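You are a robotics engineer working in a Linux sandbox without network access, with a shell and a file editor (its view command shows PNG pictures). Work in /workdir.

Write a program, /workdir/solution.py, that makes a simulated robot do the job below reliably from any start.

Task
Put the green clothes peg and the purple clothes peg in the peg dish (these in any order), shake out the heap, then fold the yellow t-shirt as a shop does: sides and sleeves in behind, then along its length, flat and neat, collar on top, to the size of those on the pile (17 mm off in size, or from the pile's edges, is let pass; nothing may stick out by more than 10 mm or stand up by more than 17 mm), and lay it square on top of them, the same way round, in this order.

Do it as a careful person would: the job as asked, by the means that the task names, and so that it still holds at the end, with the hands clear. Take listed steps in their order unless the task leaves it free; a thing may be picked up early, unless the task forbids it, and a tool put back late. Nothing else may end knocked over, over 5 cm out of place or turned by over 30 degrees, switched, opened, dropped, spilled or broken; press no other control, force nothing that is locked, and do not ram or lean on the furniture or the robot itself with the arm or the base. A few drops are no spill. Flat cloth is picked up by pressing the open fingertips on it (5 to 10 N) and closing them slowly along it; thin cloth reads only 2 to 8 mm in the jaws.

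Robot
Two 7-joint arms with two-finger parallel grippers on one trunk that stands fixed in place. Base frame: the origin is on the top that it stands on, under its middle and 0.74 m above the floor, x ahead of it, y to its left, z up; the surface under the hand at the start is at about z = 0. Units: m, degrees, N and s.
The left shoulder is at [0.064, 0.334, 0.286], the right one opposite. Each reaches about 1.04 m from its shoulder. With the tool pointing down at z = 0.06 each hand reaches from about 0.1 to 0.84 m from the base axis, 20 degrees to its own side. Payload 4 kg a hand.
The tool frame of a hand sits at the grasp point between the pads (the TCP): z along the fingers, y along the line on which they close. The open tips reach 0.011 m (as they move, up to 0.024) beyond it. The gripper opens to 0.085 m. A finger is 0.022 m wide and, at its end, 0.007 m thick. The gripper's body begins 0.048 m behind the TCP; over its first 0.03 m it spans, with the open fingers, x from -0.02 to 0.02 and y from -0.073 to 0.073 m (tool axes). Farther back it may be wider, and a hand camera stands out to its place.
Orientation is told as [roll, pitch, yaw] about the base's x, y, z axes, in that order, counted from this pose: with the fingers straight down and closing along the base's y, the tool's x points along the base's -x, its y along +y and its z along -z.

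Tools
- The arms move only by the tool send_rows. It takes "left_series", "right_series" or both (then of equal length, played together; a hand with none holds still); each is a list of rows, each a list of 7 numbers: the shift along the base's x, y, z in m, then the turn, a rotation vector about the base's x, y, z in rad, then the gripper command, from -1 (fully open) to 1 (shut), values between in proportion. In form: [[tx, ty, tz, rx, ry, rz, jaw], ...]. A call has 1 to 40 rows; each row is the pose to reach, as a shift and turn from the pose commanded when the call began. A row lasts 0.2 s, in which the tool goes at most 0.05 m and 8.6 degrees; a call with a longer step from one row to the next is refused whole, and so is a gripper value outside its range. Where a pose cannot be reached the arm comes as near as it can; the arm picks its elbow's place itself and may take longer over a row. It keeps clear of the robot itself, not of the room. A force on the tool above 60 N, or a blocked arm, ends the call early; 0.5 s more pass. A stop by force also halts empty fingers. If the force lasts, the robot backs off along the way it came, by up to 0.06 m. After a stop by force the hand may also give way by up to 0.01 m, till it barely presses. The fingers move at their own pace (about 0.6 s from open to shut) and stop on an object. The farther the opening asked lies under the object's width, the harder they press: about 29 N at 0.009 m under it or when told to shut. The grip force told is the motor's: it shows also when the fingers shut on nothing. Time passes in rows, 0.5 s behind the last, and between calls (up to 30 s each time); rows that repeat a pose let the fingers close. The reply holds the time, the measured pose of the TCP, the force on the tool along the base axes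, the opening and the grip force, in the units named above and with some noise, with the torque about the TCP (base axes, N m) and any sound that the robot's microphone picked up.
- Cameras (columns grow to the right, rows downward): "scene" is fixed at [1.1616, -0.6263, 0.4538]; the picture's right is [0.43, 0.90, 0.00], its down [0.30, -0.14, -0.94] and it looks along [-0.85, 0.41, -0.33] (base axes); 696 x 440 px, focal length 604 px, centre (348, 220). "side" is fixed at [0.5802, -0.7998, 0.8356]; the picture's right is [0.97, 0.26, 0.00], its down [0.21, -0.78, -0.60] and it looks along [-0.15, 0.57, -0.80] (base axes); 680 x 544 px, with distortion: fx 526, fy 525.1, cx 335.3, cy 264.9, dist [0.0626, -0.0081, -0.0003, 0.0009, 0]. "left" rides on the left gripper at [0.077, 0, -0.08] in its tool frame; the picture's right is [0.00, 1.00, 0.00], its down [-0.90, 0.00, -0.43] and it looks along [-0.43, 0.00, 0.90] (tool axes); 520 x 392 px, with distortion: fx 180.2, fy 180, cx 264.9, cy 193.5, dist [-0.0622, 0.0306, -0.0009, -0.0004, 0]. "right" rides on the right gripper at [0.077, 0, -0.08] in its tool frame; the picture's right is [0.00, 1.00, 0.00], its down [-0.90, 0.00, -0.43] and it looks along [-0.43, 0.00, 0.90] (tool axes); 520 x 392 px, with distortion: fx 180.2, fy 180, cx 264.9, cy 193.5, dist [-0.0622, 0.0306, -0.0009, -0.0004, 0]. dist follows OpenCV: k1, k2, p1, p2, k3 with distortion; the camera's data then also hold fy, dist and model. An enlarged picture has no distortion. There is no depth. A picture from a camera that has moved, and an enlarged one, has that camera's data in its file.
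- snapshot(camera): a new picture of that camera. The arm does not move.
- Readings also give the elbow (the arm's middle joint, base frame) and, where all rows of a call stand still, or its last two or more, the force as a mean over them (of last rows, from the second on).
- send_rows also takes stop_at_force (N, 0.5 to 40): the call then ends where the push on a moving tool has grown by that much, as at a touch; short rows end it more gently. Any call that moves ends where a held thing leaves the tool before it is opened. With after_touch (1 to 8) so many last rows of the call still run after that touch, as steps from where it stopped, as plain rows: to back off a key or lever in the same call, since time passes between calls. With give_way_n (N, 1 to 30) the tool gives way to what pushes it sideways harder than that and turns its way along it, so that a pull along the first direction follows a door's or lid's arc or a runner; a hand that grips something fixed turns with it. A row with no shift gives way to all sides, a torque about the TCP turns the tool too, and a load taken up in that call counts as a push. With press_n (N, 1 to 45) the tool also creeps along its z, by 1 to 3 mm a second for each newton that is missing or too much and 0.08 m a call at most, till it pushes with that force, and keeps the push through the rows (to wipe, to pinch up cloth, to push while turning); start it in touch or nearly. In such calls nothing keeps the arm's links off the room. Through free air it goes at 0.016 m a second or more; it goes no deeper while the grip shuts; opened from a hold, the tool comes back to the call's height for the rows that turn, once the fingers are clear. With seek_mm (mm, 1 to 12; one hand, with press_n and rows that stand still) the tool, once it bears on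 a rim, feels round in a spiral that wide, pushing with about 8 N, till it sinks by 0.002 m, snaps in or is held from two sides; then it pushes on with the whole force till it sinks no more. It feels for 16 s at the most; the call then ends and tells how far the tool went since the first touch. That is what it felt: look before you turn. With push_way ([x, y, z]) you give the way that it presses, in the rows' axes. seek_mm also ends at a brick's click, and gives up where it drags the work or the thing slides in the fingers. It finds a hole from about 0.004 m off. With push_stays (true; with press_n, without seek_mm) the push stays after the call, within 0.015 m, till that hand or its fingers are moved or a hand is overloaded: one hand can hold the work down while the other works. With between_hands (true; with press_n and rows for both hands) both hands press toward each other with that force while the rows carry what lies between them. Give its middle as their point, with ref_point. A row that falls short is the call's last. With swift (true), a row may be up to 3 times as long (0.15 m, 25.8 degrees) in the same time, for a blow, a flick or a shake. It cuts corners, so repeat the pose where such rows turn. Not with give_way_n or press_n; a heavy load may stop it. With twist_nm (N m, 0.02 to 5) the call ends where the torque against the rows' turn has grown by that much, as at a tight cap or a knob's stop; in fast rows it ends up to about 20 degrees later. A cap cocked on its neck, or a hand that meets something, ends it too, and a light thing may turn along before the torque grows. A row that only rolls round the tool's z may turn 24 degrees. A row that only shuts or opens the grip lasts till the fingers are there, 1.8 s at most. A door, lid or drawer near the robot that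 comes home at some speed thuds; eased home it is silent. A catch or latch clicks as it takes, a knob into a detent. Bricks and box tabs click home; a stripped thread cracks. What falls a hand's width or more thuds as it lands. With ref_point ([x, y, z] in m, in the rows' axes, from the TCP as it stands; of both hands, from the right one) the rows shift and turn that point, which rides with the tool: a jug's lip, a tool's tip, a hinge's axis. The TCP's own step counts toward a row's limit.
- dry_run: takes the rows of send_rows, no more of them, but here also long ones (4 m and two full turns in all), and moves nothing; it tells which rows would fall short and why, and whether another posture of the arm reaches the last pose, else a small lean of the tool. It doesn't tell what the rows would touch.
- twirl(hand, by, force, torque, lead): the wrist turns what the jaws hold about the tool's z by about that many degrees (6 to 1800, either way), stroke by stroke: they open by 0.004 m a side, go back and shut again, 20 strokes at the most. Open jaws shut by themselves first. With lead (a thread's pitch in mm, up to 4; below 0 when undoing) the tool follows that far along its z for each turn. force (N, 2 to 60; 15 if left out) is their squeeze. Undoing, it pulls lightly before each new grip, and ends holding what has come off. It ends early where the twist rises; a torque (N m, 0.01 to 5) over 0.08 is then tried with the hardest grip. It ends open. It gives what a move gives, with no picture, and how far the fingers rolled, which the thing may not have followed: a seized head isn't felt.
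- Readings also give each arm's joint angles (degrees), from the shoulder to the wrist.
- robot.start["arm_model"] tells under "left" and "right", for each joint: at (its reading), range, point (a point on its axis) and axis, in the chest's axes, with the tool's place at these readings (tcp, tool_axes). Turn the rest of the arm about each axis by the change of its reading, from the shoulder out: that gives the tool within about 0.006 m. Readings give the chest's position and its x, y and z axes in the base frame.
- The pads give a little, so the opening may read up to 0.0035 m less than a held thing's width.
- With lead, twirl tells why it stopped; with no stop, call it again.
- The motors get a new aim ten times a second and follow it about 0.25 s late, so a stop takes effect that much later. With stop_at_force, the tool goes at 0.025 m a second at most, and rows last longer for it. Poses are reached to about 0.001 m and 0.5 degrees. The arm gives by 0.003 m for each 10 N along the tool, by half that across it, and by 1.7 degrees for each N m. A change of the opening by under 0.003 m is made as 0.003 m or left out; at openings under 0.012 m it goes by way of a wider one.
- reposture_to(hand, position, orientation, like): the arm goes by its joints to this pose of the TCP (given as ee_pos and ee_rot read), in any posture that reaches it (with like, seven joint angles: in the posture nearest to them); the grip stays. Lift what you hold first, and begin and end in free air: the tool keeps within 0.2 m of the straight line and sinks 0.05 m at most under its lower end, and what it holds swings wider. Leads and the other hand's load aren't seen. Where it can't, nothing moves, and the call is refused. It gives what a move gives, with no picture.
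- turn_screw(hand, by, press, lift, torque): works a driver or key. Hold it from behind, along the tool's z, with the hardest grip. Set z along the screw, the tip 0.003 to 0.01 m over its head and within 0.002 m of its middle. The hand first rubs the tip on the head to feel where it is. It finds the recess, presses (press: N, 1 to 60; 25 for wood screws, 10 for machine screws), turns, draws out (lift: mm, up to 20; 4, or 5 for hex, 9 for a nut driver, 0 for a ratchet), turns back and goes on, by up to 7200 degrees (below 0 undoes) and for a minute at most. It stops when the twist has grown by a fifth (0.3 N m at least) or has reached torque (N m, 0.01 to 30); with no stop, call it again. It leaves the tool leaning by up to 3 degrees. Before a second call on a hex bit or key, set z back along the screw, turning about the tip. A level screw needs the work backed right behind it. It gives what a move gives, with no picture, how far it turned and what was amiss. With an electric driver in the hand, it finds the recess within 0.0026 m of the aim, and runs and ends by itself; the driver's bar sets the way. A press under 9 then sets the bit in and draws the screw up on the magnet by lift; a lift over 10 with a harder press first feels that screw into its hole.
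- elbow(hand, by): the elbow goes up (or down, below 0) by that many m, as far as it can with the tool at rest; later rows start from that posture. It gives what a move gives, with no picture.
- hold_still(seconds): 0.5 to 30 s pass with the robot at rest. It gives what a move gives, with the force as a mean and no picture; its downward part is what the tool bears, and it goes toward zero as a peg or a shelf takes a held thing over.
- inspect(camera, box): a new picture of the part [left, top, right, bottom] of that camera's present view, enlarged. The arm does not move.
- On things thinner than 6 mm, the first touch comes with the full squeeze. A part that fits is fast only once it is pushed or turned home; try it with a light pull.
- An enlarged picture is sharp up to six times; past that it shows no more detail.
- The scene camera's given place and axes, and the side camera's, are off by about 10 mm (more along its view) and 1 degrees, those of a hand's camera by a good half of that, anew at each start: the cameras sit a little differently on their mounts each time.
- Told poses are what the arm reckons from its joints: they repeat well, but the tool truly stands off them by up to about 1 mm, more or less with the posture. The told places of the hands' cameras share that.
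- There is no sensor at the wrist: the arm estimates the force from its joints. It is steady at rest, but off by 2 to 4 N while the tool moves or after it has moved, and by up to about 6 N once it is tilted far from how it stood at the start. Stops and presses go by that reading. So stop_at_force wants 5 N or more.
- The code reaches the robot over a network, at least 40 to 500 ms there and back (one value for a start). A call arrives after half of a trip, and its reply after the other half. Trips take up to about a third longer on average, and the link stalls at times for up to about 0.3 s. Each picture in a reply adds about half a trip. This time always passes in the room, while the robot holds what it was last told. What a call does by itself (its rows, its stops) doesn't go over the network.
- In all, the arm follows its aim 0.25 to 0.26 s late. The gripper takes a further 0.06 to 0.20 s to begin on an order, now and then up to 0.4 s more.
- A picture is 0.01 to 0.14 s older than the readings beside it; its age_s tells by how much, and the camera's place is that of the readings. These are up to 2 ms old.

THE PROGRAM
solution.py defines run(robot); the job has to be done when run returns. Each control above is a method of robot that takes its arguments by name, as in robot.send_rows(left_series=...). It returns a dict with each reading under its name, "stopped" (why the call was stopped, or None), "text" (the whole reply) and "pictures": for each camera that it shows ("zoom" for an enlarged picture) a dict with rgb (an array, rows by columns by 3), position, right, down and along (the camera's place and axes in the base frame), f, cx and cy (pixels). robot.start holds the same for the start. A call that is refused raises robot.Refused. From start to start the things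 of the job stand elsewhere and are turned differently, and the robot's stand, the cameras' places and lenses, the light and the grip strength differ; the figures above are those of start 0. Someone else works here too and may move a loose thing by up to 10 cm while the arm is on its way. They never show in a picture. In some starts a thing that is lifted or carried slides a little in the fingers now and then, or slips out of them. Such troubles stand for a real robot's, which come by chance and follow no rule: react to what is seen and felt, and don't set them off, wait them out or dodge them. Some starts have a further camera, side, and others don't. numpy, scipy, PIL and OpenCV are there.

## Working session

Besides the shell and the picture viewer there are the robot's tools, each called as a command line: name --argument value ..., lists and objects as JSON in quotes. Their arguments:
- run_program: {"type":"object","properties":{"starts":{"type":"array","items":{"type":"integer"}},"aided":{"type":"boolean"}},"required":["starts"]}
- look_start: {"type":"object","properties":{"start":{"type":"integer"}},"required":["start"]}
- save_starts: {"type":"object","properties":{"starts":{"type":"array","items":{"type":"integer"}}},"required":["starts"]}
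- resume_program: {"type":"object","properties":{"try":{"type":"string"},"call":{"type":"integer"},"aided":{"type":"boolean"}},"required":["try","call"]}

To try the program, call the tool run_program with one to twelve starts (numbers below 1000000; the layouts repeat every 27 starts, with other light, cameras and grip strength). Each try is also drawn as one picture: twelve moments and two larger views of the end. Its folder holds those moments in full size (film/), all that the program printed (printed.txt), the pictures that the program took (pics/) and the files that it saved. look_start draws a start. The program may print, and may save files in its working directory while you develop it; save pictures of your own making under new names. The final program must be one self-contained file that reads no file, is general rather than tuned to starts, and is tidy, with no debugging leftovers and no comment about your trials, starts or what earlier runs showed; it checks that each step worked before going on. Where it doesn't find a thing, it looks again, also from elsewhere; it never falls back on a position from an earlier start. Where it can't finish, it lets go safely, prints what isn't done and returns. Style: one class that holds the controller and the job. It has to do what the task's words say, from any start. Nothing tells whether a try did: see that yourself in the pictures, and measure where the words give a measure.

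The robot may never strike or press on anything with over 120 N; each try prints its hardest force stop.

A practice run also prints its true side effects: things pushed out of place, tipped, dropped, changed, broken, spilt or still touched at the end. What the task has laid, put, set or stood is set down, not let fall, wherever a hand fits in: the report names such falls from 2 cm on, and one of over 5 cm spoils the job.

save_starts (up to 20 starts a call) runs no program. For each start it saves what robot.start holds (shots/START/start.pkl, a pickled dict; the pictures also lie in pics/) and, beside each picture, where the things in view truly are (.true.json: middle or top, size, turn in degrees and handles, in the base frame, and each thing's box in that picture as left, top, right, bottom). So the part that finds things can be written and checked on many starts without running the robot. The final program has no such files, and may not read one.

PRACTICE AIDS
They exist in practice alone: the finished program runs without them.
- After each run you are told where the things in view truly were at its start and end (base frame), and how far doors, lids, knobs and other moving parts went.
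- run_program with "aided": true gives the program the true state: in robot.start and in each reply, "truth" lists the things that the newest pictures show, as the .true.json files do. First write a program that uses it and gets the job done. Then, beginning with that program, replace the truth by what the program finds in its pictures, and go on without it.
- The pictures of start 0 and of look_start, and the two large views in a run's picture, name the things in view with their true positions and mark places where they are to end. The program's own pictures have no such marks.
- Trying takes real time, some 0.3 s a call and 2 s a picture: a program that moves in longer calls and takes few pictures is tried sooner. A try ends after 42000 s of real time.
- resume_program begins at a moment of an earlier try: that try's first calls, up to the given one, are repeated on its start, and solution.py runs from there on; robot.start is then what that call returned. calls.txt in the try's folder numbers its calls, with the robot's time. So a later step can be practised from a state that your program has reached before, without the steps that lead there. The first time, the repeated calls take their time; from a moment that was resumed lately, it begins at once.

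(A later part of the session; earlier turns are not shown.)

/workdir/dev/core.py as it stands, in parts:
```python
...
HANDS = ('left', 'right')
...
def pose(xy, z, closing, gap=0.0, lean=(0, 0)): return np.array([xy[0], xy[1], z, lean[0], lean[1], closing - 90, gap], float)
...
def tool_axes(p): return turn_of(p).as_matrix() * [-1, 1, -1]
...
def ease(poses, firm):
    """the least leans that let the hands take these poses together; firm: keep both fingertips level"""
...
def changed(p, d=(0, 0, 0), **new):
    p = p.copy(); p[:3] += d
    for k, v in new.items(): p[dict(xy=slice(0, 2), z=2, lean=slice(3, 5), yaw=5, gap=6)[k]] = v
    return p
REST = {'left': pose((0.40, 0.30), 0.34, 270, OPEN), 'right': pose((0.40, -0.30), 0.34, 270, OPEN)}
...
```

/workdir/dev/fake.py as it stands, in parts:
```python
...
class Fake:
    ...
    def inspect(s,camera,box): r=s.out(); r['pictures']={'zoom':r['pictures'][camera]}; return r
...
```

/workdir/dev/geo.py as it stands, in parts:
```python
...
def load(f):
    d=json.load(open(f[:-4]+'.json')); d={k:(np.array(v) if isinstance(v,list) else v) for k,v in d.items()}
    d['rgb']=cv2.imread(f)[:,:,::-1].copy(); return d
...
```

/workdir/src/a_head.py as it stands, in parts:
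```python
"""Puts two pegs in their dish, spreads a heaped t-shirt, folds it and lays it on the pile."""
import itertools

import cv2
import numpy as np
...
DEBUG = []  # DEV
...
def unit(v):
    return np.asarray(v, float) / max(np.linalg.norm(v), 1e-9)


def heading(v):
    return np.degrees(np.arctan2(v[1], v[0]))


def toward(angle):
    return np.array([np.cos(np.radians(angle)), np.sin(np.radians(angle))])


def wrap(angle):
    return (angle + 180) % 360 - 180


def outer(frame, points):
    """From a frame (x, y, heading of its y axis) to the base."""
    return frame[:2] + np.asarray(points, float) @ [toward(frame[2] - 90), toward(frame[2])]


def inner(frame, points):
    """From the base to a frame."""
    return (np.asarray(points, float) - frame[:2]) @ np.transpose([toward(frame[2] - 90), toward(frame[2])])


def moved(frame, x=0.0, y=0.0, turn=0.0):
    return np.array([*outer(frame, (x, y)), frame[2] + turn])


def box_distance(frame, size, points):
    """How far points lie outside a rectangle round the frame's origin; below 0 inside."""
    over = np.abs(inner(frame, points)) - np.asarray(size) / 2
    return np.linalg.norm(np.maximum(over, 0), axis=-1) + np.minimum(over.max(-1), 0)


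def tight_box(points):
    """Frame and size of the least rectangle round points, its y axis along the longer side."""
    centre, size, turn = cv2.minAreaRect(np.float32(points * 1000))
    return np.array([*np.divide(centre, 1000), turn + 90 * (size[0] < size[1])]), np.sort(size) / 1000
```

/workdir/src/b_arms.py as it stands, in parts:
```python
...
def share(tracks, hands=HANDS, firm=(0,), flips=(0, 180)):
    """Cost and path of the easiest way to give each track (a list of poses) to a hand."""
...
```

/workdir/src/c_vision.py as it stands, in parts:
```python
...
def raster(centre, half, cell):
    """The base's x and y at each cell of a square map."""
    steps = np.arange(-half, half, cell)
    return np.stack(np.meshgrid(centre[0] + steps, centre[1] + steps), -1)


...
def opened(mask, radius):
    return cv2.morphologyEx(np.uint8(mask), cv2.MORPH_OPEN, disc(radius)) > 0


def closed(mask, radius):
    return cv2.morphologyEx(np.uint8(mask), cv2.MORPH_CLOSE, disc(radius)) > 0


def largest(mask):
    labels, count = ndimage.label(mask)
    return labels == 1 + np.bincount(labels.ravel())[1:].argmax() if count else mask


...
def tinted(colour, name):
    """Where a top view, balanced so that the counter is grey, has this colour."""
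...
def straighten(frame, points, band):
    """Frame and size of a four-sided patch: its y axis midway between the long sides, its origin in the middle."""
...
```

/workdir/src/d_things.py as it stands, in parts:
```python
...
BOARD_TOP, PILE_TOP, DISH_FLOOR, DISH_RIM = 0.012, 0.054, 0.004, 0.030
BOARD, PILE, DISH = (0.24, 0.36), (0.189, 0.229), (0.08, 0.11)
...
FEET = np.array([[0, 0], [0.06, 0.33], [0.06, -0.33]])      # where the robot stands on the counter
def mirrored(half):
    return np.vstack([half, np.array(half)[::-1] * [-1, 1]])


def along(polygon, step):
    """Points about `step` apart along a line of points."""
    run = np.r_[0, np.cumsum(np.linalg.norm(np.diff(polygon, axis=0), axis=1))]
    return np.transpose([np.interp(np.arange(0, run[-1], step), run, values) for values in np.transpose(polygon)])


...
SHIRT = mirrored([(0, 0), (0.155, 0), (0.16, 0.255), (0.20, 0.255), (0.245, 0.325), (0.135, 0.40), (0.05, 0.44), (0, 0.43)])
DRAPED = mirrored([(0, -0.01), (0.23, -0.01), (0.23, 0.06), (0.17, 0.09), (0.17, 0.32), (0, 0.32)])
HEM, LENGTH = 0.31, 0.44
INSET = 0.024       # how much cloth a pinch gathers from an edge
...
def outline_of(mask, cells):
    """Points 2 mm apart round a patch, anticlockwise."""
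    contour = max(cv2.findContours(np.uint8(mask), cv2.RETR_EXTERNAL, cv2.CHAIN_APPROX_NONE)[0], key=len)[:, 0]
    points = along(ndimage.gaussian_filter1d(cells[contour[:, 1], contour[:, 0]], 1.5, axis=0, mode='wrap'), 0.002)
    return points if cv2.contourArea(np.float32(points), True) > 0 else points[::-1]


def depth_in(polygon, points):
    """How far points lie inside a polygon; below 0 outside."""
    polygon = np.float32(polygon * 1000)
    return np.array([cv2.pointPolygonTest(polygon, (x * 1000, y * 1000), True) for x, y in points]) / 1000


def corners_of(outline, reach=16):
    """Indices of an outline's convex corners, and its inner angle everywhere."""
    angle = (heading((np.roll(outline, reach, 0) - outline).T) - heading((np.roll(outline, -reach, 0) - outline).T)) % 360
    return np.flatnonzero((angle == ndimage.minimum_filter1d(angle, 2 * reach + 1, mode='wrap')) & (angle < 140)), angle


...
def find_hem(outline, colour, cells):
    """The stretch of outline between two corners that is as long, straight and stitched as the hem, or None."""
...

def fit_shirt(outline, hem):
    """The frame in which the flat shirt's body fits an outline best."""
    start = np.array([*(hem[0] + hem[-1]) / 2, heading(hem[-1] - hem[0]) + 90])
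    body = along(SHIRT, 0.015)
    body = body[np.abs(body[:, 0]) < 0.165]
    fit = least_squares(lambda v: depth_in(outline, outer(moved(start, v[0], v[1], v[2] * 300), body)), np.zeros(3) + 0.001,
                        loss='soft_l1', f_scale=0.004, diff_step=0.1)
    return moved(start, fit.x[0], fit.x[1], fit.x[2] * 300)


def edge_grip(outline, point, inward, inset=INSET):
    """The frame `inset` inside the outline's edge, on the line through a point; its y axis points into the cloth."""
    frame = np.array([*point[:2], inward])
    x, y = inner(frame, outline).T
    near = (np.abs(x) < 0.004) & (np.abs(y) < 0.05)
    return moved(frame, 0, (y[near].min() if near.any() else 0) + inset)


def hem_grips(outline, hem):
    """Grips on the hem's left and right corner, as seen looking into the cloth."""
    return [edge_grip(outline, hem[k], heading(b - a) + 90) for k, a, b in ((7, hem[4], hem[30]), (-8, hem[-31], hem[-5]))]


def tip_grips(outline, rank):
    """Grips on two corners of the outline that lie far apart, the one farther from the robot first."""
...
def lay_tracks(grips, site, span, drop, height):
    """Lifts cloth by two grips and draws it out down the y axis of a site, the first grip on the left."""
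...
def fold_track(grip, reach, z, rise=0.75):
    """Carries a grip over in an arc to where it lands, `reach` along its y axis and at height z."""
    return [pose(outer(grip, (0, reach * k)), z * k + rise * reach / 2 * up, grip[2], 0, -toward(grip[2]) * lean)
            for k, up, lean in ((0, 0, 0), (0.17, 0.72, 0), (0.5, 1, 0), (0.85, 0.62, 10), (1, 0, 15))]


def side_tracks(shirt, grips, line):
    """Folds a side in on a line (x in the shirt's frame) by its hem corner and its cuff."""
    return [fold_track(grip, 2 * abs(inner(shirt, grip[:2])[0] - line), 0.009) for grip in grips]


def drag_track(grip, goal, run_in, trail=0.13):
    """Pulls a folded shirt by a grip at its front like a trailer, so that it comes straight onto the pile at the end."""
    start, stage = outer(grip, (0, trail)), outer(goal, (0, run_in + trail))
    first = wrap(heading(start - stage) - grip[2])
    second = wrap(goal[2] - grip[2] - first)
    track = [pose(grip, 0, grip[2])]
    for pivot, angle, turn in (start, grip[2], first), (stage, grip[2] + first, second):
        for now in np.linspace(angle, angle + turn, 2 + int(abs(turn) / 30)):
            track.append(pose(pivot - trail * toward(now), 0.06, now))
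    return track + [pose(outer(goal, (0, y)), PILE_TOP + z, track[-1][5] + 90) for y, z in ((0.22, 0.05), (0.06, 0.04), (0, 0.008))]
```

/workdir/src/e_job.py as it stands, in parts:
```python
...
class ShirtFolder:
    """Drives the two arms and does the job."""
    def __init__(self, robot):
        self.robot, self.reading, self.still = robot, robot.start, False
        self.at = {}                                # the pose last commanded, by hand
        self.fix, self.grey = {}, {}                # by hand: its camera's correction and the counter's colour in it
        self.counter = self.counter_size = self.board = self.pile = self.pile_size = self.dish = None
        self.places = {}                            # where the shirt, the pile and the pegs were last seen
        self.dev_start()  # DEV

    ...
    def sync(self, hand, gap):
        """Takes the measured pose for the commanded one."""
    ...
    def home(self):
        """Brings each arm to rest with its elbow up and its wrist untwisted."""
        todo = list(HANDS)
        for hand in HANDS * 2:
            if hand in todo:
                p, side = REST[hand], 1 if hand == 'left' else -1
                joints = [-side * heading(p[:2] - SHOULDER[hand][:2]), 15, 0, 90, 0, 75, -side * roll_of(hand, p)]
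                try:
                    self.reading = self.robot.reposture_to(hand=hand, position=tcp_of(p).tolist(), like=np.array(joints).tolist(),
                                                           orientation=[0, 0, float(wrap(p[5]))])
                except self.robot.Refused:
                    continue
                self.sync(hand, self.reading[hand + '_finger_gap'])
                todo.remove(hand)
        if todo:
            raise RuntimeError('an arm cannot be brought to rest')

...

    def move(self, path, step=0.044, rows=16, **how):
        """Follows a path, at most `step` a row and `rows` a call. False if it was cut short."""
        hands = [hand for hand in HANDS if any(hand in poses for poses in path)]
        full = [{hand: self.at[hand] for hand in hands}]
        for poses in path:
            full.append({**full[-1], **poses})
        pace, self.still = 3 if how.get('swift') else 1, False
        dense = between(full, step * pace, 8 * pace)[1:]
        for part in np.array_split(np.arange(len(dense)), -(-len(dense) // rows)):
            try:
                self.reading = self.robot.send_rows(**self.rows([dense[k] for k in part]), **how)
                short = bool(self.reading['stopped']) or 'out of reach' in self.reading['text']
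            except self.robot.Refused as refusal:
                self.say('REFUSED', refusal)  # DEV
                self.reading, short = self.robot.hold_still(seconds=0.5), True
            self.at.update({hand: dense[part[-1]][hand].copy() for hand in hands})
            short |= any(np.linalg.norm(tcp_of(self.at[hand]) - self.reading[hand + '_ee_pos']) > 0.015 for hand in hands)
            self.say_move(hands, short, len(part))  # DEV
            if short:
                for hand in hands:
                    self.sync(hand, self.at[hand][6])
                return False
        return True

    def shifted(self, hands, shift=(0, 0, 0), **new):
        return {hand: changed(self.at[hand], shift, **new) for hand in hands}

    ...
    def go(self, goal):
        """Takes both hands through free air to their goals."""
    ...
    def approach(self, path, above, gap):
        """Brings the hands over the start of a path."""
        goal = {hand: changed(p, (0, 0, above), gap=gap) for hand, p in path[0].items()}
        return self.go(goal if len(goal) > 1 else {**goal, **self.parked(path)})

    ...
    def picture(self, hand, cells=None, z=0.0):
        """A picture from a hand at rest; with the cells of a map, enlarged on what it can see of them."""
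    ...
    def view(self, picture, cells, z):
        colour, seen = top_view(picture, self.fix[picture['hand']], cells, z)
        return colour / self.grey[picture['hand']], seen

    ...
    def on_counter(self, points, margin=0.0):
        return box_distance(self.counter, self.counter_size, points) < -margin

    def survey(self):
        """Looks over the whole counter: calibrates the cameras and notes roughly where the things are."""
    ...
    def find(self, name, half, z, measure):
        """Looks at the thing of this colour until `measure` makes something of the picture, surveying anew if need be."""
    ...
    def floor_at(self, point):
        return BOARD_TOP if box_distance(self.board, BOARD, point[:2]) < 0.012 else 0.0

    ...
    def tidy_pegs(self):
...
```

View /workdir/view/cat.png

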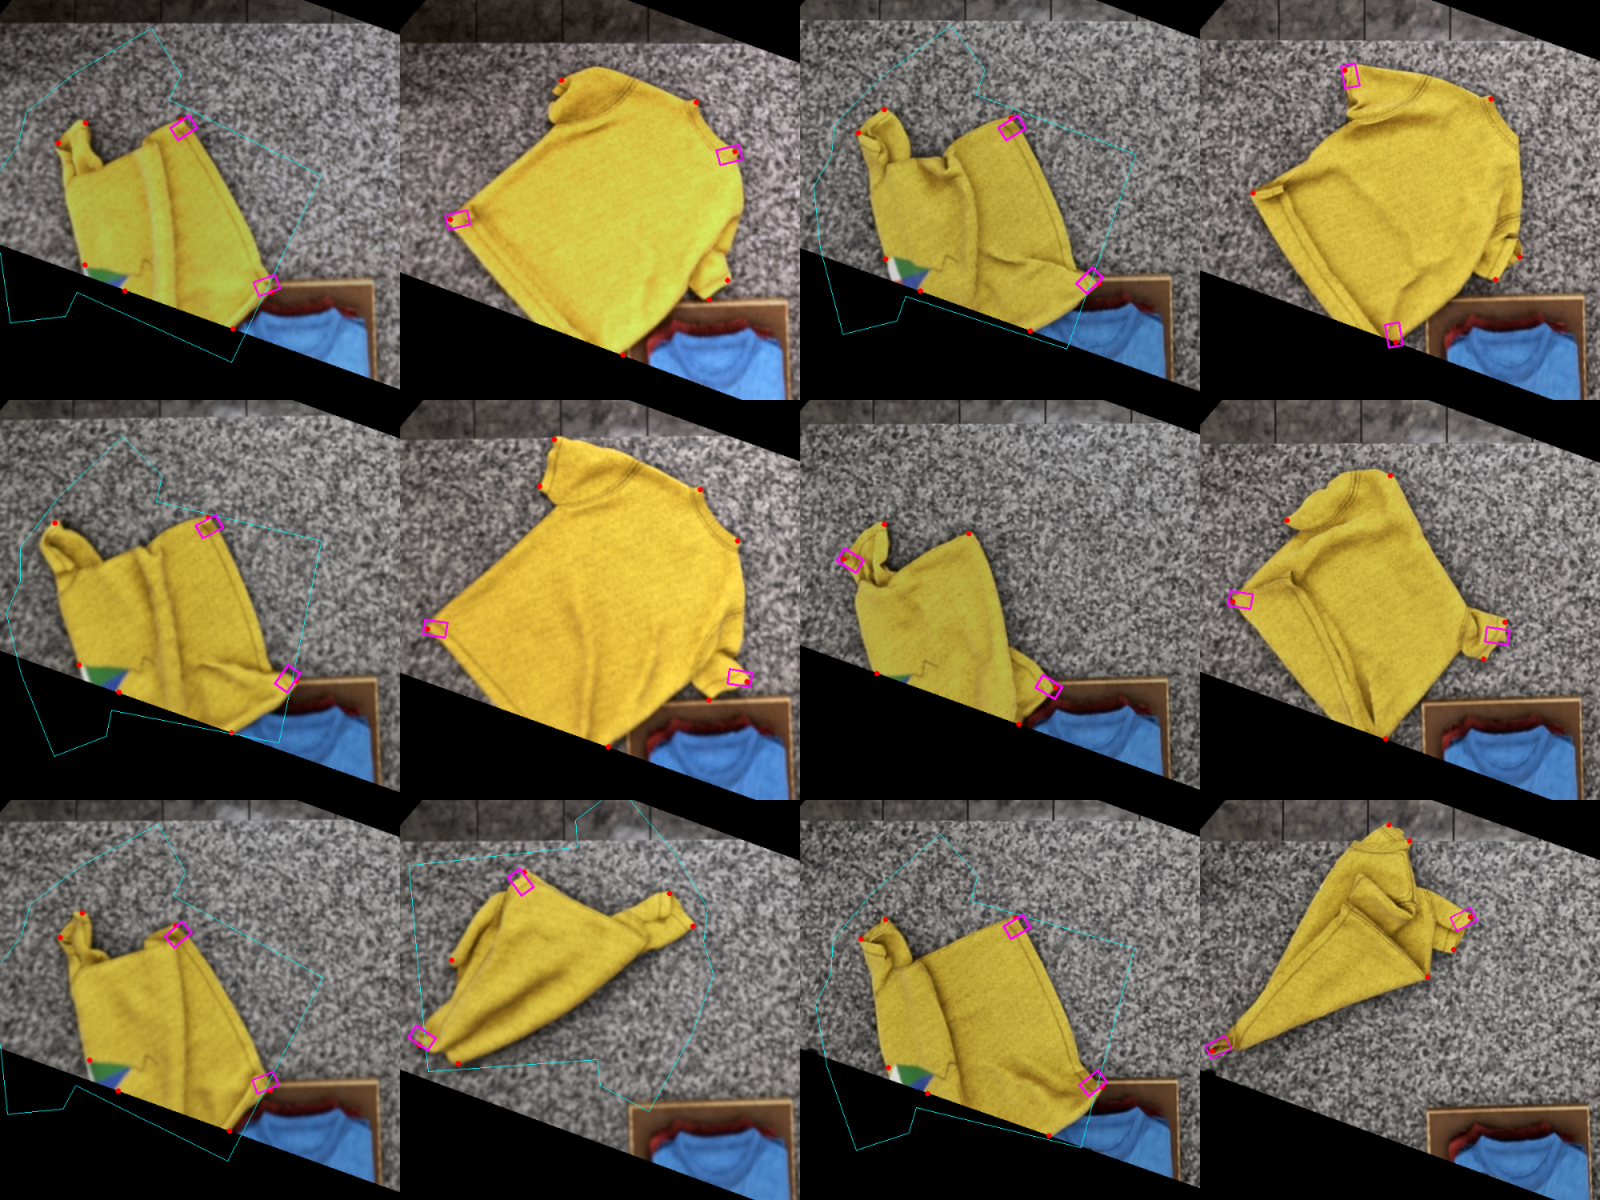

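```bash
cd /workdir; python3 - <<'E'
s=open('src/d_things.py').read()
a=s.index('def fit_shirt'); b=s.index('def edge_grip')
s=s[:a]+'''def fit_edges(outline, start, points):
    """The frame near `start` in which points lie best on an outline."""
    def placed(values):
        return moved(start, *(values - 1) * [0.1, 0.1, 30])
    return placed(least_squares(lambda values: depth_in(outline, outer(placed(values), points)), np.ones(3),
                                loss='cauchy', f_scale=0.004, diff_step=0.004).x)


def fit_shirt(outline):
    """The frame in which the flat shirt fits an outline best."""
    edge = along(SHIRT, 0.015)
    middle = outline.mean(0)
    tries = [moved(np.array([*middle, angle]), *-edge.mean(0)) for angle in range(0, 360, 10)]
    frame = min(tries, key=lambda frame: np.abs(depth_in(outline, outer(frame, edge))).mean())
    return fit_edges(outline, frame, edge[np.abs(edge[:, 0]) < 0.165])


def stretch_between(outline, a, b):
    """The outline from its corner nearest a to its corner nearest b."""
    corners = corners_of(outline)[0]
    i, j = (corners[np.linalg.norm(outline[corners] - point, axis=1).argmin()] for point in (a, b))
    return np.roll(outline, -i, 0)[:(j - i) % len(outline) + 1]


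'''+s[b:]
a=s.index('def side_tracks'); b=s.index('def drag_track')
s=s[:a]+'''def side_grips(outline, shirt, side):
    """Grips on the hem corner and on the cuff of one side (-1 left, 1 right) of a shirt that lies flat."""
    x, y = inner(shirt, outline).T
    corner, cuff = (side * x - y).argmax(), (side * x - np.maximum(0.24 - y, 0) + 0.1 * y).argmax()
    return [edge_grip(outline, outer(shirt, (x[k], y[k] + shift)), shirt[2] + side * 90, inset)
            for k, shift, inset in ((corner, 0.014, 0.02), (cuff, -0.012, INSET))]


def side_tracks(shirt, grips, line):
    """Folds a side in on a line (x in the shirt's frame)."""
    return [fold_track(grip, 2 * abs(inner(shirt, grip[:2])[0] - line), 0.009) for grip in grips]


def collar_grips(outline, strip, inset):
    return [edge_grip(outline, outer(strip, (x, LENGTH - 0.02)), strip[2] + 180, inset) for x in (-0.068, 0.068)]


def collar_tracks(strip, grips, line):
    """Folds the collar end back on a line (y in the strip's frame)."""
    return [fold_track(grip, 2 * (inner(strip, grip[:2])[1] - line), 0.018, 0.62) for grip in grips]


'''+s[b:]
open('src/d_things.py','w').write(s)

s=open('src/e_job.py').read()
s=s.replace('''    def move(self, path, step=0.044, rows=16, **how):
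        """Follows a path, at most `step` a row and `rows` a call. False if it was cut short."""''','''    def move(self, path, step=0.044, rows=16, persist=0, **how):
        """Follows a path, at most `step` a row and `rows` a call. False if it was cut short.

        With `persist` it takes the path up again so many times, unless the hands have met something.
        """''')
s=s.replace('''                    self.sync(hand, self.at[hand][6])
                return False
''','''                    self.sync(hand, self.at[hand][6])
                reached = min(part, key=lambda k: sum(np.linalg.norm(dense[k][hand][:3] - self.at[hand][:3]) for hand in hands))
                if persist and reached + 1 < len(dense) and not re.search('force|block', self.reading['stopped'] or ''):
                    self.move(dense[reached + 1:], step, rows, persist - 1, **how)
                return False
''')
s=s.replace('''        self.dev_start()''','''        self.sites = []                             # frames in which the shirt could be folded, with their costs
        self.dev_start()''')
open('src/e_job.py','w').write(s)
s=open('src/a_head.py').read().replace("import itertools\n","import itertools\nimport re\n")
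open('src/a_head.py','w').write(s)
E
cat > src/f_cloth.py <<'E'

    # ------------------------------------------------------------ cloth in the hands

    def top_at(self, point):
        return PILE_TOP if box_distance(self.pile, PILE, point[:2]) < 0.015 else self.floor_at(point)

    def holds_cloth(self, hands):
        return all(self.reading[hand + '_finger_gap'] > 0.0009 for hand in hands)

    def edge_below(self, hand, grip, z):
        """Where along its y axis a grip's line leaves the cloth, as the hand above it sees it; None if not near."""
        cells = raster(grip, 0.09, 0.001)
        x, y = inner(grip, cells[largest(opened(tinted(self.view(self.picture(hand), cells, z)[0], 'yellow'), 2))]).T
        y = y[np.abs(x) < 0.004]
        return y.min() if len(y) > 50 else None

    def pinch(self, path, grips, inset=INSET):
        """Takes the cloth at the start of a path: the outer finger gathers its edge against the inner one."""
        own = {hand: min(grips, key=lambda grip: np.linalg.norm(grip[:2] - p[:2])) for hand, p in path[0].items()}
        gap = inset + 0.01

        def jaws(opening, up):
            return {hand: changed(p, xy=outer(own[hand], (0, -opening / 2 - 0.001)), gap=opening,
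                                  z=self.top_at(p) + up + np.abs(tool_axes(p)[2, :2]) @ [0.011, opening / 2 + 0.004])
                    for hand, p in path[0].items()}

        if not self.approach([jaws(gap, 0)] + path[1:], 0.08, gap):
            return False
        for hand, grip in own.items():
            edge = self.edge_below(hand, grip, self.top_at(grip) + 0.004)
            self.say('edge', hand, edge, -inset)  # DEV
            if edge is None or abs(edge + inset) > 0.025:
                return False
        if self.move([jaws(gap, 0.025)]) and self.move([jaws(gap, 0.0015)] * 2, 0.012):
            self.move([jaws(gap * part, 0.0015) for part in (0.7, 0.4, 0.15, 0, 0)])
            if self.holds_cloth(own):
                return True
        self.move([jaws(gap, 0.006)] * 2 + [jaws(gap, 0.06)], 0.03)
        return False

    def release(self, hands, way, wipe=0.025, gap=0.024):
        """Opens the fingers, strokes the edge that they held flat along the heading `way`, and rises."""
        def stroke(reach, up):
            return {hand: changed(self.at[hand], (*toward(way) * (gap / 2 + reach),
                                                  up + abs(tool_axes(self.at[hand])[2, 1]) * gap / 2), gap=gap) for hand in hands}
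        self.move([stroke(0, 0)] * 2 + [stroke(wipe / 2, 0), stroke(wipe, 0), stroke(wipe + 0.005, 0.02), stroke(wipe + 0.005, 0.08)],
                  0.035, persist=1)

    def press(self, frames, floor=0.0):
        """Presses the cloth down at one or two frames with the shut fingertips."""
        cost, path = share([[pose(frame, floor + 0.004, frame[2])] for frame in frames])
        if cost > 1 and len(frames) > 1:
            for frame in frames:
                self.press([frame], floor)
        elif cost <= 1 and self.approach(path, 0.06, 0):
            self.move([self.shifted(path[0], z=floor + 0.03), path[0], path[0], self.shifted(path[0])], 0.016)

    # ------------------------------------------------------------ spreading the shirt

    def shirt_in(self, picture, z):
        """The shirt's outline, its hem if that shows, and whether its print shows. None unless it is all in view."""
        cells = raster(self.places['yellow'], 0.42, 0.001)
        colour, seen = self.view(picture, cells, z)
        yellow = largest(closed(opened(tinted(colour, 'yellow') & self.on_counter(cells, -0.1), 3), 4))
        if yellow.sum() < 8000:
            return None
        printed = opened((tinted(colour, 'green') | tinted(colour, 'blue') | tinted(colour, 'red')) & self.on_counter(cells)
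                         & (box_distance(self.board, BOARD, cells) > 0.03), 2)
        mask = ndimage.binary_fill_holes(largest(closed(yellow | printed, 4)))
        self.places['yellow'] = np.array(cv2.minEnclosingCircle(np.float32(cells[mask]))[0])
        if (ndimage.binary_dilation(mask, iterations=3) & ~seen).any():
            return None
        outline = outline_of(mask, cells)
        self.dev_view(colour, cells, outline)  # DEV
        return outline, find_hem(outline, colour, cells), (printed & mask).sum() > 100

    def see_shirt(self, half, z=0.005):
        return self.find('yellow', half, z, lambda picture: self.shirt_in(picture, z))

    def room_for(self, shape, drop, grips):
        """For each heading a cost and the frame in which a shape, and grips on it, have most room on the counter."""
        def hard(points):
            return np.min([box_distance(self.board, BOARD, points), *(np.linalg.norm(points - foot, axis=-1) - 0.05 for foot in FEET)], 0)

        def ledge(points):
            return -box_distance(self.counter, self.counter_size, points)

        middle = np.array([0, shape[:, 1].mean()])
        body = np.vstack([along(shape, 0.03), along(shape * [0.45, 1], 0.06)])
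        swept = np.vstack([body, [(x, drop + 0.05) for x in (-0.15, 0, 0.15)]])
        centres = raster((0.4, 0), 0.45, 0.01).reshape(-1, 2)
        centres = centres[(hard(centres) > 0.12) & (ledge(centres) > 0.1) & (centres[:, 0] > 0.12)]
        for angle in range(-180, 180, 15):
            on = [centres[:, None] + outer(np.array([0, 0, angle]), points - middle) for points in (swept, body, grips)]
            margin = np.min([hard(on[0]).min(1), ledge(on[1]).min(1) + 0.04, ledge(on[2]).min(1)], 0)
            cramped = np.maximum(0.27 - np.linalg.norm(on[2], axis=-1), 0).max(1)
            far = np.maximum(np.linalg.norm(on[0][:, -2], axis=-1) - 0.6, 0)
            k = (np.minimum(margin, 0.03) - 0.1 * (cramped + far) - 0.02 * np.linalg.norm(centres - [0.38, 0], axis=1)).argmax()
            yield 40 * max(0.025 - margin[k], 0), moved(np.array([*centres[k], angle]), *-middle)

    def plan_sites(self):
        """Notes where the shirt could lie to be folded, by how much room there is and how well the arms get at it."""
        self.sites = []
        for cost, site in sorted(self.room_for(SHIRT, LENGTH, mirrored([(0.165, 0), (0.22, 0.31), (0.07, LENGTH)])), key=lambda found: found[0]):
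            outline = along(outer(site, SHIRT), 0.002)
            works = [side_tracks(site, side_grips(outline, site, side), side * PILE[0] / 2) for side in (-1, 1)]
            works += [collar_tracks(site, collar_grips(outline, site, INSET), LENGTH / 2),
                      [track[5:] for track in lay_tracks(hem_grips(outline, along(outer(site, [(-HEM / 2, 0), (HEM / 2, 0)]), 0.002)),
                                                         moved(site, 0, INSET), HEM - 0.028, LENGTH - INSET, 0.47)]]
            limit = min([found[0] for found in self.sites] + [8]) + 2
            for tracks in works:
                if cost < limit:
                    cost += share([track[::2] for track in tracks], firm=() if tracks is works[-1] else (0,))[0]
            if cost < limit:
                cost += self.plan_drag(moved(site, 0, LENGTH / 2 - 0.035, 180), PILE[1], 0.035)[0]
                self.sites.append((cost + (abs(site[2]) > 90) * self.knob('away', 1.0), site))
        self.sites.sort(key=lambda found: found[0])
        self.say('sites', [(round(c, 2), s.round(3).tolist()) for c, s in self.sites])  # DEV

    def plan_lay(self, options, span, drop, height):
        """Cost, path, grips and site of the easiest of several lays, each given by a cost, grips and a site."""
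        best = np.inf, None, None, None
        for cost, grips, site in sorted(options, key=lambda option: option[0]):
            if cost < min(best[0], 12):
                more, path = share(lay_tracks(grips, site, span, drop, height))
                best = min(best, (cost + more, path, grips, site), key=lambda found: found[0])
        self.say('lay', best[0], best[2], best[3])  # DEV
        return best

    def draw_out(self, path, site, widest, shake):
        """Lifts the pinched shirt, pulls it taut between the hands, shakes it and draws it out on the counter."""
        lifted = self.move(path[1:4], 0.04, persist=1) and self.holds_cloth(HANDS)
        across = unit(path[3]['left'][:2] - path[3]['right'][:2])

        def apart(poses, span):
            middle = (poses['left'][:2] + poses['right'][:2]) / 2
            return ease({hand: changed(poses[hand], xy=middle + across * side * span / 2, lean=(0, 0))
                         for hand, side in zip(HANDS, (1, -1))})[1]

        if lifted:
            more = max(widest - np.linalg.norm(self.at['left'][:2] - self.at['right'][:2]), 0) / 2
            self.move([{hand: changed(self.at[hand], (*across * side * more, 0)) for hand, side in zip(HANDS, (1, -1))}],
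                      0.02, stop_at_force=5)
        span = np.linalg.norm(self.at['left'][:2] - self.at['right'][:2]) - 0.012
        self.say('span', span + 0.012)  # DEV
        top = apart(path[3], span)
        self.move([top])
        if lifted and shake:
            down = {hand: changed(p, (*-toward(site[2]) * 0.04, -0.07)) for hand, p in top.items()}
            self.move([down, top] * 3 + [top] * 2, swift=True)
        self.dev_shot(top['left'][:3] / 2 + top['right'][:3] / 2 - [0, 0, 0.22], 0.65)  # DEV
        self.move([apart(poses, span) for poses in path[5:]], 0.035, persist=2)
        self.release(HANDS, site[2] + 180)

    def fetch(self, outline, goal):
        """Pulls the shirt with one hand a stretch toward a place where both hands reach it."""
        tip = outline[np.linalg.norm(outline - goal, axis=1).argmin()]
        grip = min(tip_grips(outline, 0), key=lambda grip: np.linalg.norm(grip[:2] - tip))
        way = unit(goal - grip[:2]) * np.clip(np.linalg.norm(goal - grip[:2]), 0.08, 0.2)
        cost, path = share([[pose(grip[:2] + way * k, z, grip[2]) for k, z in ((0, 0), (0.2, 0.03), (1, 0.03), (1, 0.005))]])
        self.say('fetch', cost, grip, way)  # DEV
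        if cost < 3 and self.pinch(path, [grip], INSET + 0.004):
            self.move(path[1:], 0.03, persist=1)
            self.release(path[0], grip[2] + 180)
            self.places['yellow'] = self.places['yellow'] + way / 2

    def spread(self):
        """Shakes the shirt out and lays it flat, face down. Gives its outline and its frame."""
        half, tries = 0.2, 0
        for attempt in range(9):
            outline, hem, face_up = self.see_shirt(half)
            shirt = fit_shirt(outline)
            edge = along(SHIRT, 0.01)
            off, body = np.abs(depth_in(outline, outer(shirt, edge))), np.abs(edge[:, 0]) < 0.165
            self.say('shirt', shirt, 'body', np.percentile(off[body], (50, 90, 100)), 'sleeves', off[~body & (edge[:, 0] < 0)].max(), off[~body & (edge[:, 0] > 0)].max(), 'hem', hem is not None, 'up', face_up, sorted(DEBUG)[:2]); DEBUG.clear()  # DEV
            self.dev_frame(shirt); self.keep()  # DEV
            if not face_up and np.percentile(off[body], 90) < 0.016 and off.max() < 0.05:
                return outline, shirt
            if np.percentile(off[body], 70) < 0.02:
                hem = stretch_between(outline, *outer(shirt, [(-HEM / 2, 0), (HEM / 2, 0)]))
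            by_hem = hem is not None and len(hem) > 100
            if by_hem:
                grips = hem_grips(outline, hem)[::-1 if face_up else 1]
                cost, path, grips, site = self.plan_lay([(cost, grips, moved(site, 0, INSET)) for cost, site in self.sites],
                                                        HEM - 0.028, LENGTH - INSET, 0.47)
            else:
                grips, goal = tip_grips(outline, tries // 2), self.sites[0][1]
                cost, path, grips, site = self.plan_lay(
                    [(cost + abs(wrap(site[2] - goal[2])) / 90 + 2 * swap, grips[::-1] if swap else grips, site) for swap in (0, 1)
                     for cost, site in self.room_for(DRAPED, 0.30, mirrored([(0.16, 0.31), (0.2, 0.0)]))], 0.42, 0.30, 0.42)
                tries += 1
            if path is None or ease({hand: changed(p, lean=(0, 0)) for hand, p in path[0].items()}, True)[0] > 1.2:
                self.fetch(outline, outer(self.sites[0][1], (0, LENGTH / 2)))
                half, tries = 0.3, 0
            elif self.pinch(path, grips, INSET + 0.004 * (not by_hem)):
                self.draw_out(path, site, HEM - 0.012 if by_hem else 0.48, not by_hem)
                half, self.places['yellow'] = 0.3, outer(site, (0, 0.19 if by_hem else 0.12))
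        raise RuntimeError('the shirt does not lie flat')

    # ------------------------------------------------------------ folding it

    def fold(self, tracks, grips, inset=INSET):
        """Pinches the cloth, carries it along the tracks and lets it go. False if it could not be taken."""
        cost, path = share(tracks)
        self.say('fold', cost, grips)  # DEV
        if cost > 4 or not self.pinch(path, grips, inset):
            return False
        self.move(path[1:3], 0.035, persist=1)  # DEV
        self.dev_shot([*self.places['yellow'], 0.05], 0.55)  # DEV
        self.move(path[3:], 0.035, persist=1)
        self.release(path[0], grips[0][2], self.knob('wipe', 0.02))
        return True

    def fold_side(self, outline, shirt, side, line):
        """Folds one side and its sleeve in. Gives the new outline and frame."""
        for _ in range(3):
            grips = side_grips(outline, shirt, side)
            done = self.fold(side_tracks(shirt, grips, line), grips, 0.022)
            if done and self.knob('press', 1):
                self.press([moved(shirt, line - side * 0.004, 0.385, 90)])
            outline = self.see_shirt(0.28)[0]
            edge = along(SHIRT, 0.01)
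            shirt = fit_edges(outline, shirt, edge[(np.abs(edge[:, 0]) < 0.07) | ((side * edge[:, 0] < 0) & (np.abs(edge[:, 0]) < 0.165) & (side < 0))])
            x, y = inner(shirt, outline).T
            self.dev_frame(shirt); self.say('side', side, line, shirt, [np.round((x[np.abs(y - k) < 0.005].min(), x[np.abs(y - k) < 0.005].max()), 4).tolist() for k in (0.02, 0.1, 0.2, 0.28, 0.34, 0.38)]); self.keep()  # DEV
            if done:
                return outline, shirt
        raise RuntimeError('a side of the shirt cannot be folded in')

    def fold_length(self, outline, strip):
        for _ in range(3):
            y = inner(strip, outline)[:, 1]
            inset = self.knob('collar', 0.038)
            grips = collar_grips(outline, strip, inset)
            done = self.fold(collar_tracks(strip, grips, (np.percentile(y, 5) + y.max() - 0.013) / 2), grips, inset)
            if done:
                self.places['yellow'] = outer(strip, (0, 0.11))
                return self.see_shirt(0.18, 0.015)[0]
            outline = self.see_shirt(0.28)[0]
        raise RuntimeError('the shirt cannot be folded along its length')

    def plan_drag(self, grip, length, inset):
        """Cost and path of the easiest way to pull the folded shirt onto the pile."""
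        goal, best = moved(self.pile, 0, inset - length / 2), (np.inf, None)
        for run_in in 0.22, 0.26, 0.30, 0.36:
            track = drag_track(grip, goal, run_in)
            cost, path = share([track])
            stage = outer(goal, (0, run_in + 0.13))
            cost += (np.abs(np.diff(np.array(track)[:, 5])).sum() / 400 + max(0.28 - run_in, 0) * 5
                     + 20 * max(box_distance(self.counter, self.counter_size, stage) + 0.11, 0))
            best = min(best, (cost, path), key=lambda found: found[0])
        return best

    def stack(self, outline, strip):
        inset = self.knob('drag', 0.035)
        for _ in range(3):
            self.find('blue', 0.24, PILE_TOP, self.measure_pile)
            packet, size = packet_of(outline, strip[2] + 180)
            grip = edge_grip(outline, outer(packet, (0, -size[1] / 2)), packet[2], inset)
            cost, path = self.plan_drag(grip, size[1], inset)
            self.say('packet', packet, size, cost); self.keep()  # DEV
            if self.pinch(path, [grip], inset):
                self.move(path[1:-3], 0.03, persist=1)
                self.dev_shot([*next(iter(path[-4].values()))[:2], 0.03], 0.5)  # DEV
                self.move(path[-3:-2], 0.03, persist=1)  # DEV
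                self.dev_shot([*next(iter(path[-3].values()))[:2], 0.03], 0.5)  # DEV
                self.move(path[-2:], 0.03, persist=1)
                self.dev_shot([*self.pile[:2], 0.06], 0.4)  # DEV
                self.release(path[0], self.pile[2] + 180, 0.03, 0.03)
                self.places['yellow'] = self.pile[:2]
                outline = self.see_shirt(0.18, PILE_TOP + 0.015)[0]
                packet, size = packet_of(outline, self.pile[2])
                self.say('placed', inner(self.pile, packet[:2]), wrap(packet[2] - self.pile[2]), size); self.keep()  # DEV
                for y in 0.085, -0.095:
                    self.press([moved(packet, x, y) for x in (-0.068, 0.068)], PILE_TOP + 0.004)
                self.press([moved(packet, 0, -0.09)], PILE_TOP + 0.004)
                outline = self.see_shirt(0.18, PILE_TOP + 0.015)[0]
                packet, size = packet_of(outline, self.pile[2])
                self.say('pressed', inner(self.pile, packet[:2]), wrap(packet[2] - self.pile[2]), size)  # DEV
                return
            outline = self.see_shirt(0.18, 0.015)[0]
        raise RuntimeError('the folded shirt cannot be taken up')

    def fold_shirt(self):
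        self.plan_sites()
        outline, shirt = self.spread()
        line = self.knob('line', 0.088)
        outline, shirt = self.fold_side(outline, shirt, -1, -line)
        x, y = inner(shirt, outline).T
        first = np.median([x[np.abs(y - level) < 0.005].min() for level in np.arange(0.03, 0.38, 0.02)])
        outline, shirt = self.fold_side(outline, shirt, 1, line + np.clip(first + 0.092, -0.008, 0.008))
        x, y = inner(shirt, outline).T
        strip = moved(shirt, np.mean(np.percentile(x[(y > 0.05) & (y < 0.38)], (15, 85))))
        self.stack(self.fold_length(outline, strip), strip)
E
cat >> src/d_things.py <<'E'


def packet_of(outline, collar):
    """Frame and size of the folded shirt, whose collar is about toward this heading."""
    frame = tight_box(outline)[0]
    frame[2] += 90 * np.round((collar - frame[2]) / 90)
    return straighten(frame, outline, (0.15, 0.8))
E
cat > src/y_dev.py <<'E'

    def dev_start(self):  # DEV
        import time, os  # DEV
        self.t0, self.log, self.clock = time.time(), open('log.txt', 'w'), time.time  # DEV
        np.set_printoptions(suppress=True, precision=4, linewidth=250, legacy='1.25')  # DEV
        try: self.number = int(os.getcwd().split('start')[-1])  # DEV
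        except ValueError: self.number = 0  # DEV
        self.variant = self.number // 27 % 6  # DEV
        self.has_side = 'side' in self.robot.start['pictures']  # DEV
        self.cams = {k: {a: b for a, b in v.items() if a != 'rgb'} for k, v in self.robot.start['pictures'].items() if k in ('side', 'scene')}  # DEV
    def knob(self, name, default):  # DEV
        return KNOBS[name][self.variant] if name in KNOBS else default  # DEV
    def say(self, *words):  # DEV
        print(f"[{self.clock() - self.t0:.0f}s t={self.reading['time']}]", *words, file=self.log, flush=True)  # DEV
    def say_move(self, hands, short, n):  # DEV
        r = self.reading; import inspect  # DEV
        self.say('  ', inspect.stack()[2].function, n, *[f"{h[0]} {np.round(self.at[h], 3).tolist()} F{r[h + '_wrist_force']} g{r[h + '_finger_gap']}" for h in hands], *([ 'SHORT', (r['stopped'] or '')[:160], [r[h + '_ee_pos'] for h in hands], [l[:250] for l in r['text'].split('\n') if 'reach' in l or 'angles' in l]] if short else []))  # DEV
    def keep(self):  # DEV
        import pickle  # DEV
        pickle.dump({k: v for k, v in vars(self).items() if k not in ('robot', 'reading', 'log', 'clock', 't0', 'drawn')}, open(f"state_{self.reading['time']:.0f}.pkl", 'wb'))  # DEV
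    def dev_shot(self, point, size, names=('side', 'scene')):  # DEV
        for name, c in self.cams.items():  # DEV
            if name not in names: continue  # DEV
            ray = (np.array(point) - c['position']) @ np.array([c['right'], c['down'], c['along']]).T  # DEV
            u, v, h = c['cx'] + c['f'] * ray[0] / ray[2], c['cy'] + c['f'] * ray[1] / ray[2], c['f'] * size / 2 / ray[2]  # DEV
            box = np.clip([u - h, v - 0.8 * h, u + h, v + 0.8 * h], 0, [2 * c['cx'] - 25, 2 * c['cy'] - 25] * 2)  # DEV
            try: r = self.robot.inspect(camera=name, box=[int(k) for k in box])  # DEV
            except self.robot.Refused as e: self.say('no shot', e); continue  # DEV
            cv2.imwrite(f"v_{self.reading['time']:06.1f}_{name}.jpg", r['pictures']['zoom']['rgb'][..., ::-1])  # DEV
            truth = [t for t in r.get('truth') or [] if 'yellow' in str(t.get('name'))]  # DEV
            if truth and name == 'scene': self.say('TRUTH', {k: v for k, v in truth[0].items() if k not in ('name', 'box', 'boxes')})  # DEV
    def dev_view(self, colour, cells, outline):  # DEV
        self.drawn = np.ascontiguousarray(np.uint8(np.clip(colour * 110, 0, 255))[..., ::-1]), cells[0, 0], f"v_{self.reading['time']:06.1f}_a.jpg"; self.outline = outline  # DEV
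        cv2.polylines(self.drawn[0], [np.int32((outline - cells[0, 0]) * 1000)], True, (0, 0, 255), 1); cv2.imwrite(self.drawn[2], self.drawn[0][::-1])  # DEV
        self.dev_shot([*self.places['yellow'], 0.03], 0.1 + np.ptp(outline, axis=0).max())  # DEV
    def dev_frame(self, frame):  # DEV
        cv2.polylines(self.drawn[0], [np.int32((outer(frame, SHIRT) - self.drawn[1]) * 1000)], True, (255, 255, 0), 1); cv2.imwrite(self.drawn[2], self.drawn[0][::-1])  # DEV
E
cat > src/z_run.py <<'E'

    # ------------------------------------------------------------ the job

    def run(self):
        try:
            self.home()
            self.survey()
            self.find('blue', 0.24, PILE_TOP, self.measure_pile)
            self.keep()  # DEV
            try: self.tidy_pegs()  # DEV
            except RuntimeError as e: print('PEGS', e)  # DEV
            self.keep()  # DEV
            self.fold_shirt()
            self.go(REST)
        except RuntimeError as trouble:
            print('Not done:', trouble)
        print(f'took {self.clock() - self.t0:.0f} s', '.' * 1300)  # DEV


KNOBS = dict(away=[1, 1, 1, -0.5, -0.5, 1], wipe=[0.02, 0.0, 0.02, 0.02, 0.0, 0.035], press=[1, 1, 0, 1, 0, 1], collar=[0.038, 0.024, 0.038, 0.024, 0.038, 0.03])  # DEV


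def run(robot):
    ShirtFolder(robot).run()
E
cat dev/truths.py | head -30; python3 - <<'E'
import pickle,glob
f=sorted(glob.glob('/workdir/shots/*/start.pkl'))[0]; d=pickle.load(open(f,'rb')); print(d.keys())
E
grep -n "truth" dev/base.py dev/core.py | head; cat dev/fake.py | head -60
```

```text
import json,glob,numpy as np
def things(n):
    T={}
    for m in (n%27,n%27+27):
      for f in sorted(glob.glob(f'/workdir/shots/{m}/pics/000_*.true.json')):
        for t in json.load(open(f))['things']:
            if 'centre' in t: T[t['name']]=t
    return T
if __name__=='__main__':
  for n in range(27):
    T=things(n); b=T.get('folded blue t-shirt') or T.get('folded red t-shirt') or T.get('laundry board')
    if not b: print(n,list(T)); continue
    y=T.get('yellow t-shirt'); c=np.array(b['centre'][:2]); a=np.radians(b['yaw']+90); f=np.array([np.cos(a),np.sin(a)]); r=np.array([f[1],-f[0]])
    L=np.array([.06,.33]); d=lambda p:np.linalg.norm(p-L)
    oc=np.array(y['own_corners'])[:,:2]; u=oc[2]-oc[3]
    if n>12: print(n,b['name'][:11],c,b['yaw'],'| foldend L near/far %.2f %.2f  collarend %.2f %.2f'%(d(c-f*.1-r*.07),d(c-f*.1+r*.07),d(c+f*.1-r*.07),d(c+f*.1+r*.07)),'| heap',y['centre'][:2],'C-D %.0f'%np.degrees(np.arctan2(u[1],u[0])),'dish',T.get('peg dish',{'centre':[0,0]})['centre'][:2])
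dict_keys(['stopped', 'text', 'time', 'left_ee_pos', 'left_ee_rot', 'left_wrist_force', 'left_moment', 'left_finger_gap', 'left_grasp_force', 'left_joint angles', 'left_elbow', 'right_ee_pos', 'right_ee_rot', 'right_wrist_force', 'right_moment', 'right_finger_gap', 'right_grasp_force', 'right_joint angles', 'right_elbow', 'chest position', 'chest axes', 'pictures', 'arm_model'])
dev/base.py:42:    def truth(s,name='yellow t-shirt'):
dev/base.py:43:        t=s.seen.get('truth')
dev/base.py:104:        t=s.truth()
dev/core.py:127:    def truth(s, name='yellow t-shirt'):
dev/core.py:128:        for x in s.seen.get('truth') or []:
dev/core.py:141:    def tell(s): s.say('T', {k: v for k, v in (s.truth() or {}).items() if k not in ('name', 'box')})
"""kinematic stand-in for the robot: checks that a script runs and that its rows are legal"""
import pickle,json,sys,os,runpy,numpy as np
from scipy.spatial.transform import Rotation as Rot
class Fake:
    class Refused(Exception): pass
    def __init__(s,n,**over):
        s.start=pickle.load(open(f'/workdir/shots/{n}/start.pkl','rb')); s.start['truth']=json.load(open(f'/workdir/shots/{n}/pics/000_side.true.json'))['things']; s.start.update(over)
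        s.st=dict(s.start); s.t=0
    def out(s): r=dict(s.st); r['time']=round(s.t,1); return r
    def send_rows(s,**k):
        for h in('left','right'):
            rows=k.get(h+'_series')
            if rows is None: continue
            assert 1<=len(rows)<=40
            R=np.array([[0]*7]+rows,float); m=3 if k.get('swift') else 1
            assert np.linalg.norm(np.diff(R[:,:3],axis=0),axis=1).max()<=0.05*m
            Q=Rot.from_rotvec(R[:,3:6]); assert np.degrees((Q[1:]*Q[:-1].inv()).magnitude()).max()<=8.6*m
            s.st[h+'_ee_pos']=np.round(s.st[h+'_ee_pos']+R[-1,:3],4).tolist()
            s.st[h+'_ee_rot']=(Q[-1]*Rot.from_euler('xyz',s.st[h+'_ee_rot'],degrees=True)).as_euler('xyz',degrees=True).tolist(); n=len(rows)
        s.t+=n*0.2+0.6; return s.out()
    def dry_run(s,**k): return dict(text='fine')
    def reposture_to(s,hand,position,orientation,like=None):
        s.st[hand+'_ee_pos']=position; s.st[hand+'_ee_rot']=orientation; s.st[hand+'_joint angles']=like; return s.out()
    def snapshot(s,camera): return s.out()
    def inspect(s,camera,box): r=s.out(); r['pictures']={'zoom':r['pictures'][camera]}; return r
    def hold_still(s,seconds): return s.out()
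if __name__=='__main__':
    for a in sys.argv[2:]:
        d=f'/tmp/x_start{a}'; os.makedirs(d,exist_ok=True); os.chdir(d)
        runpy.run_path('/workdir/solution.py')['run'](Fake(int(sys.argv[1])))
```

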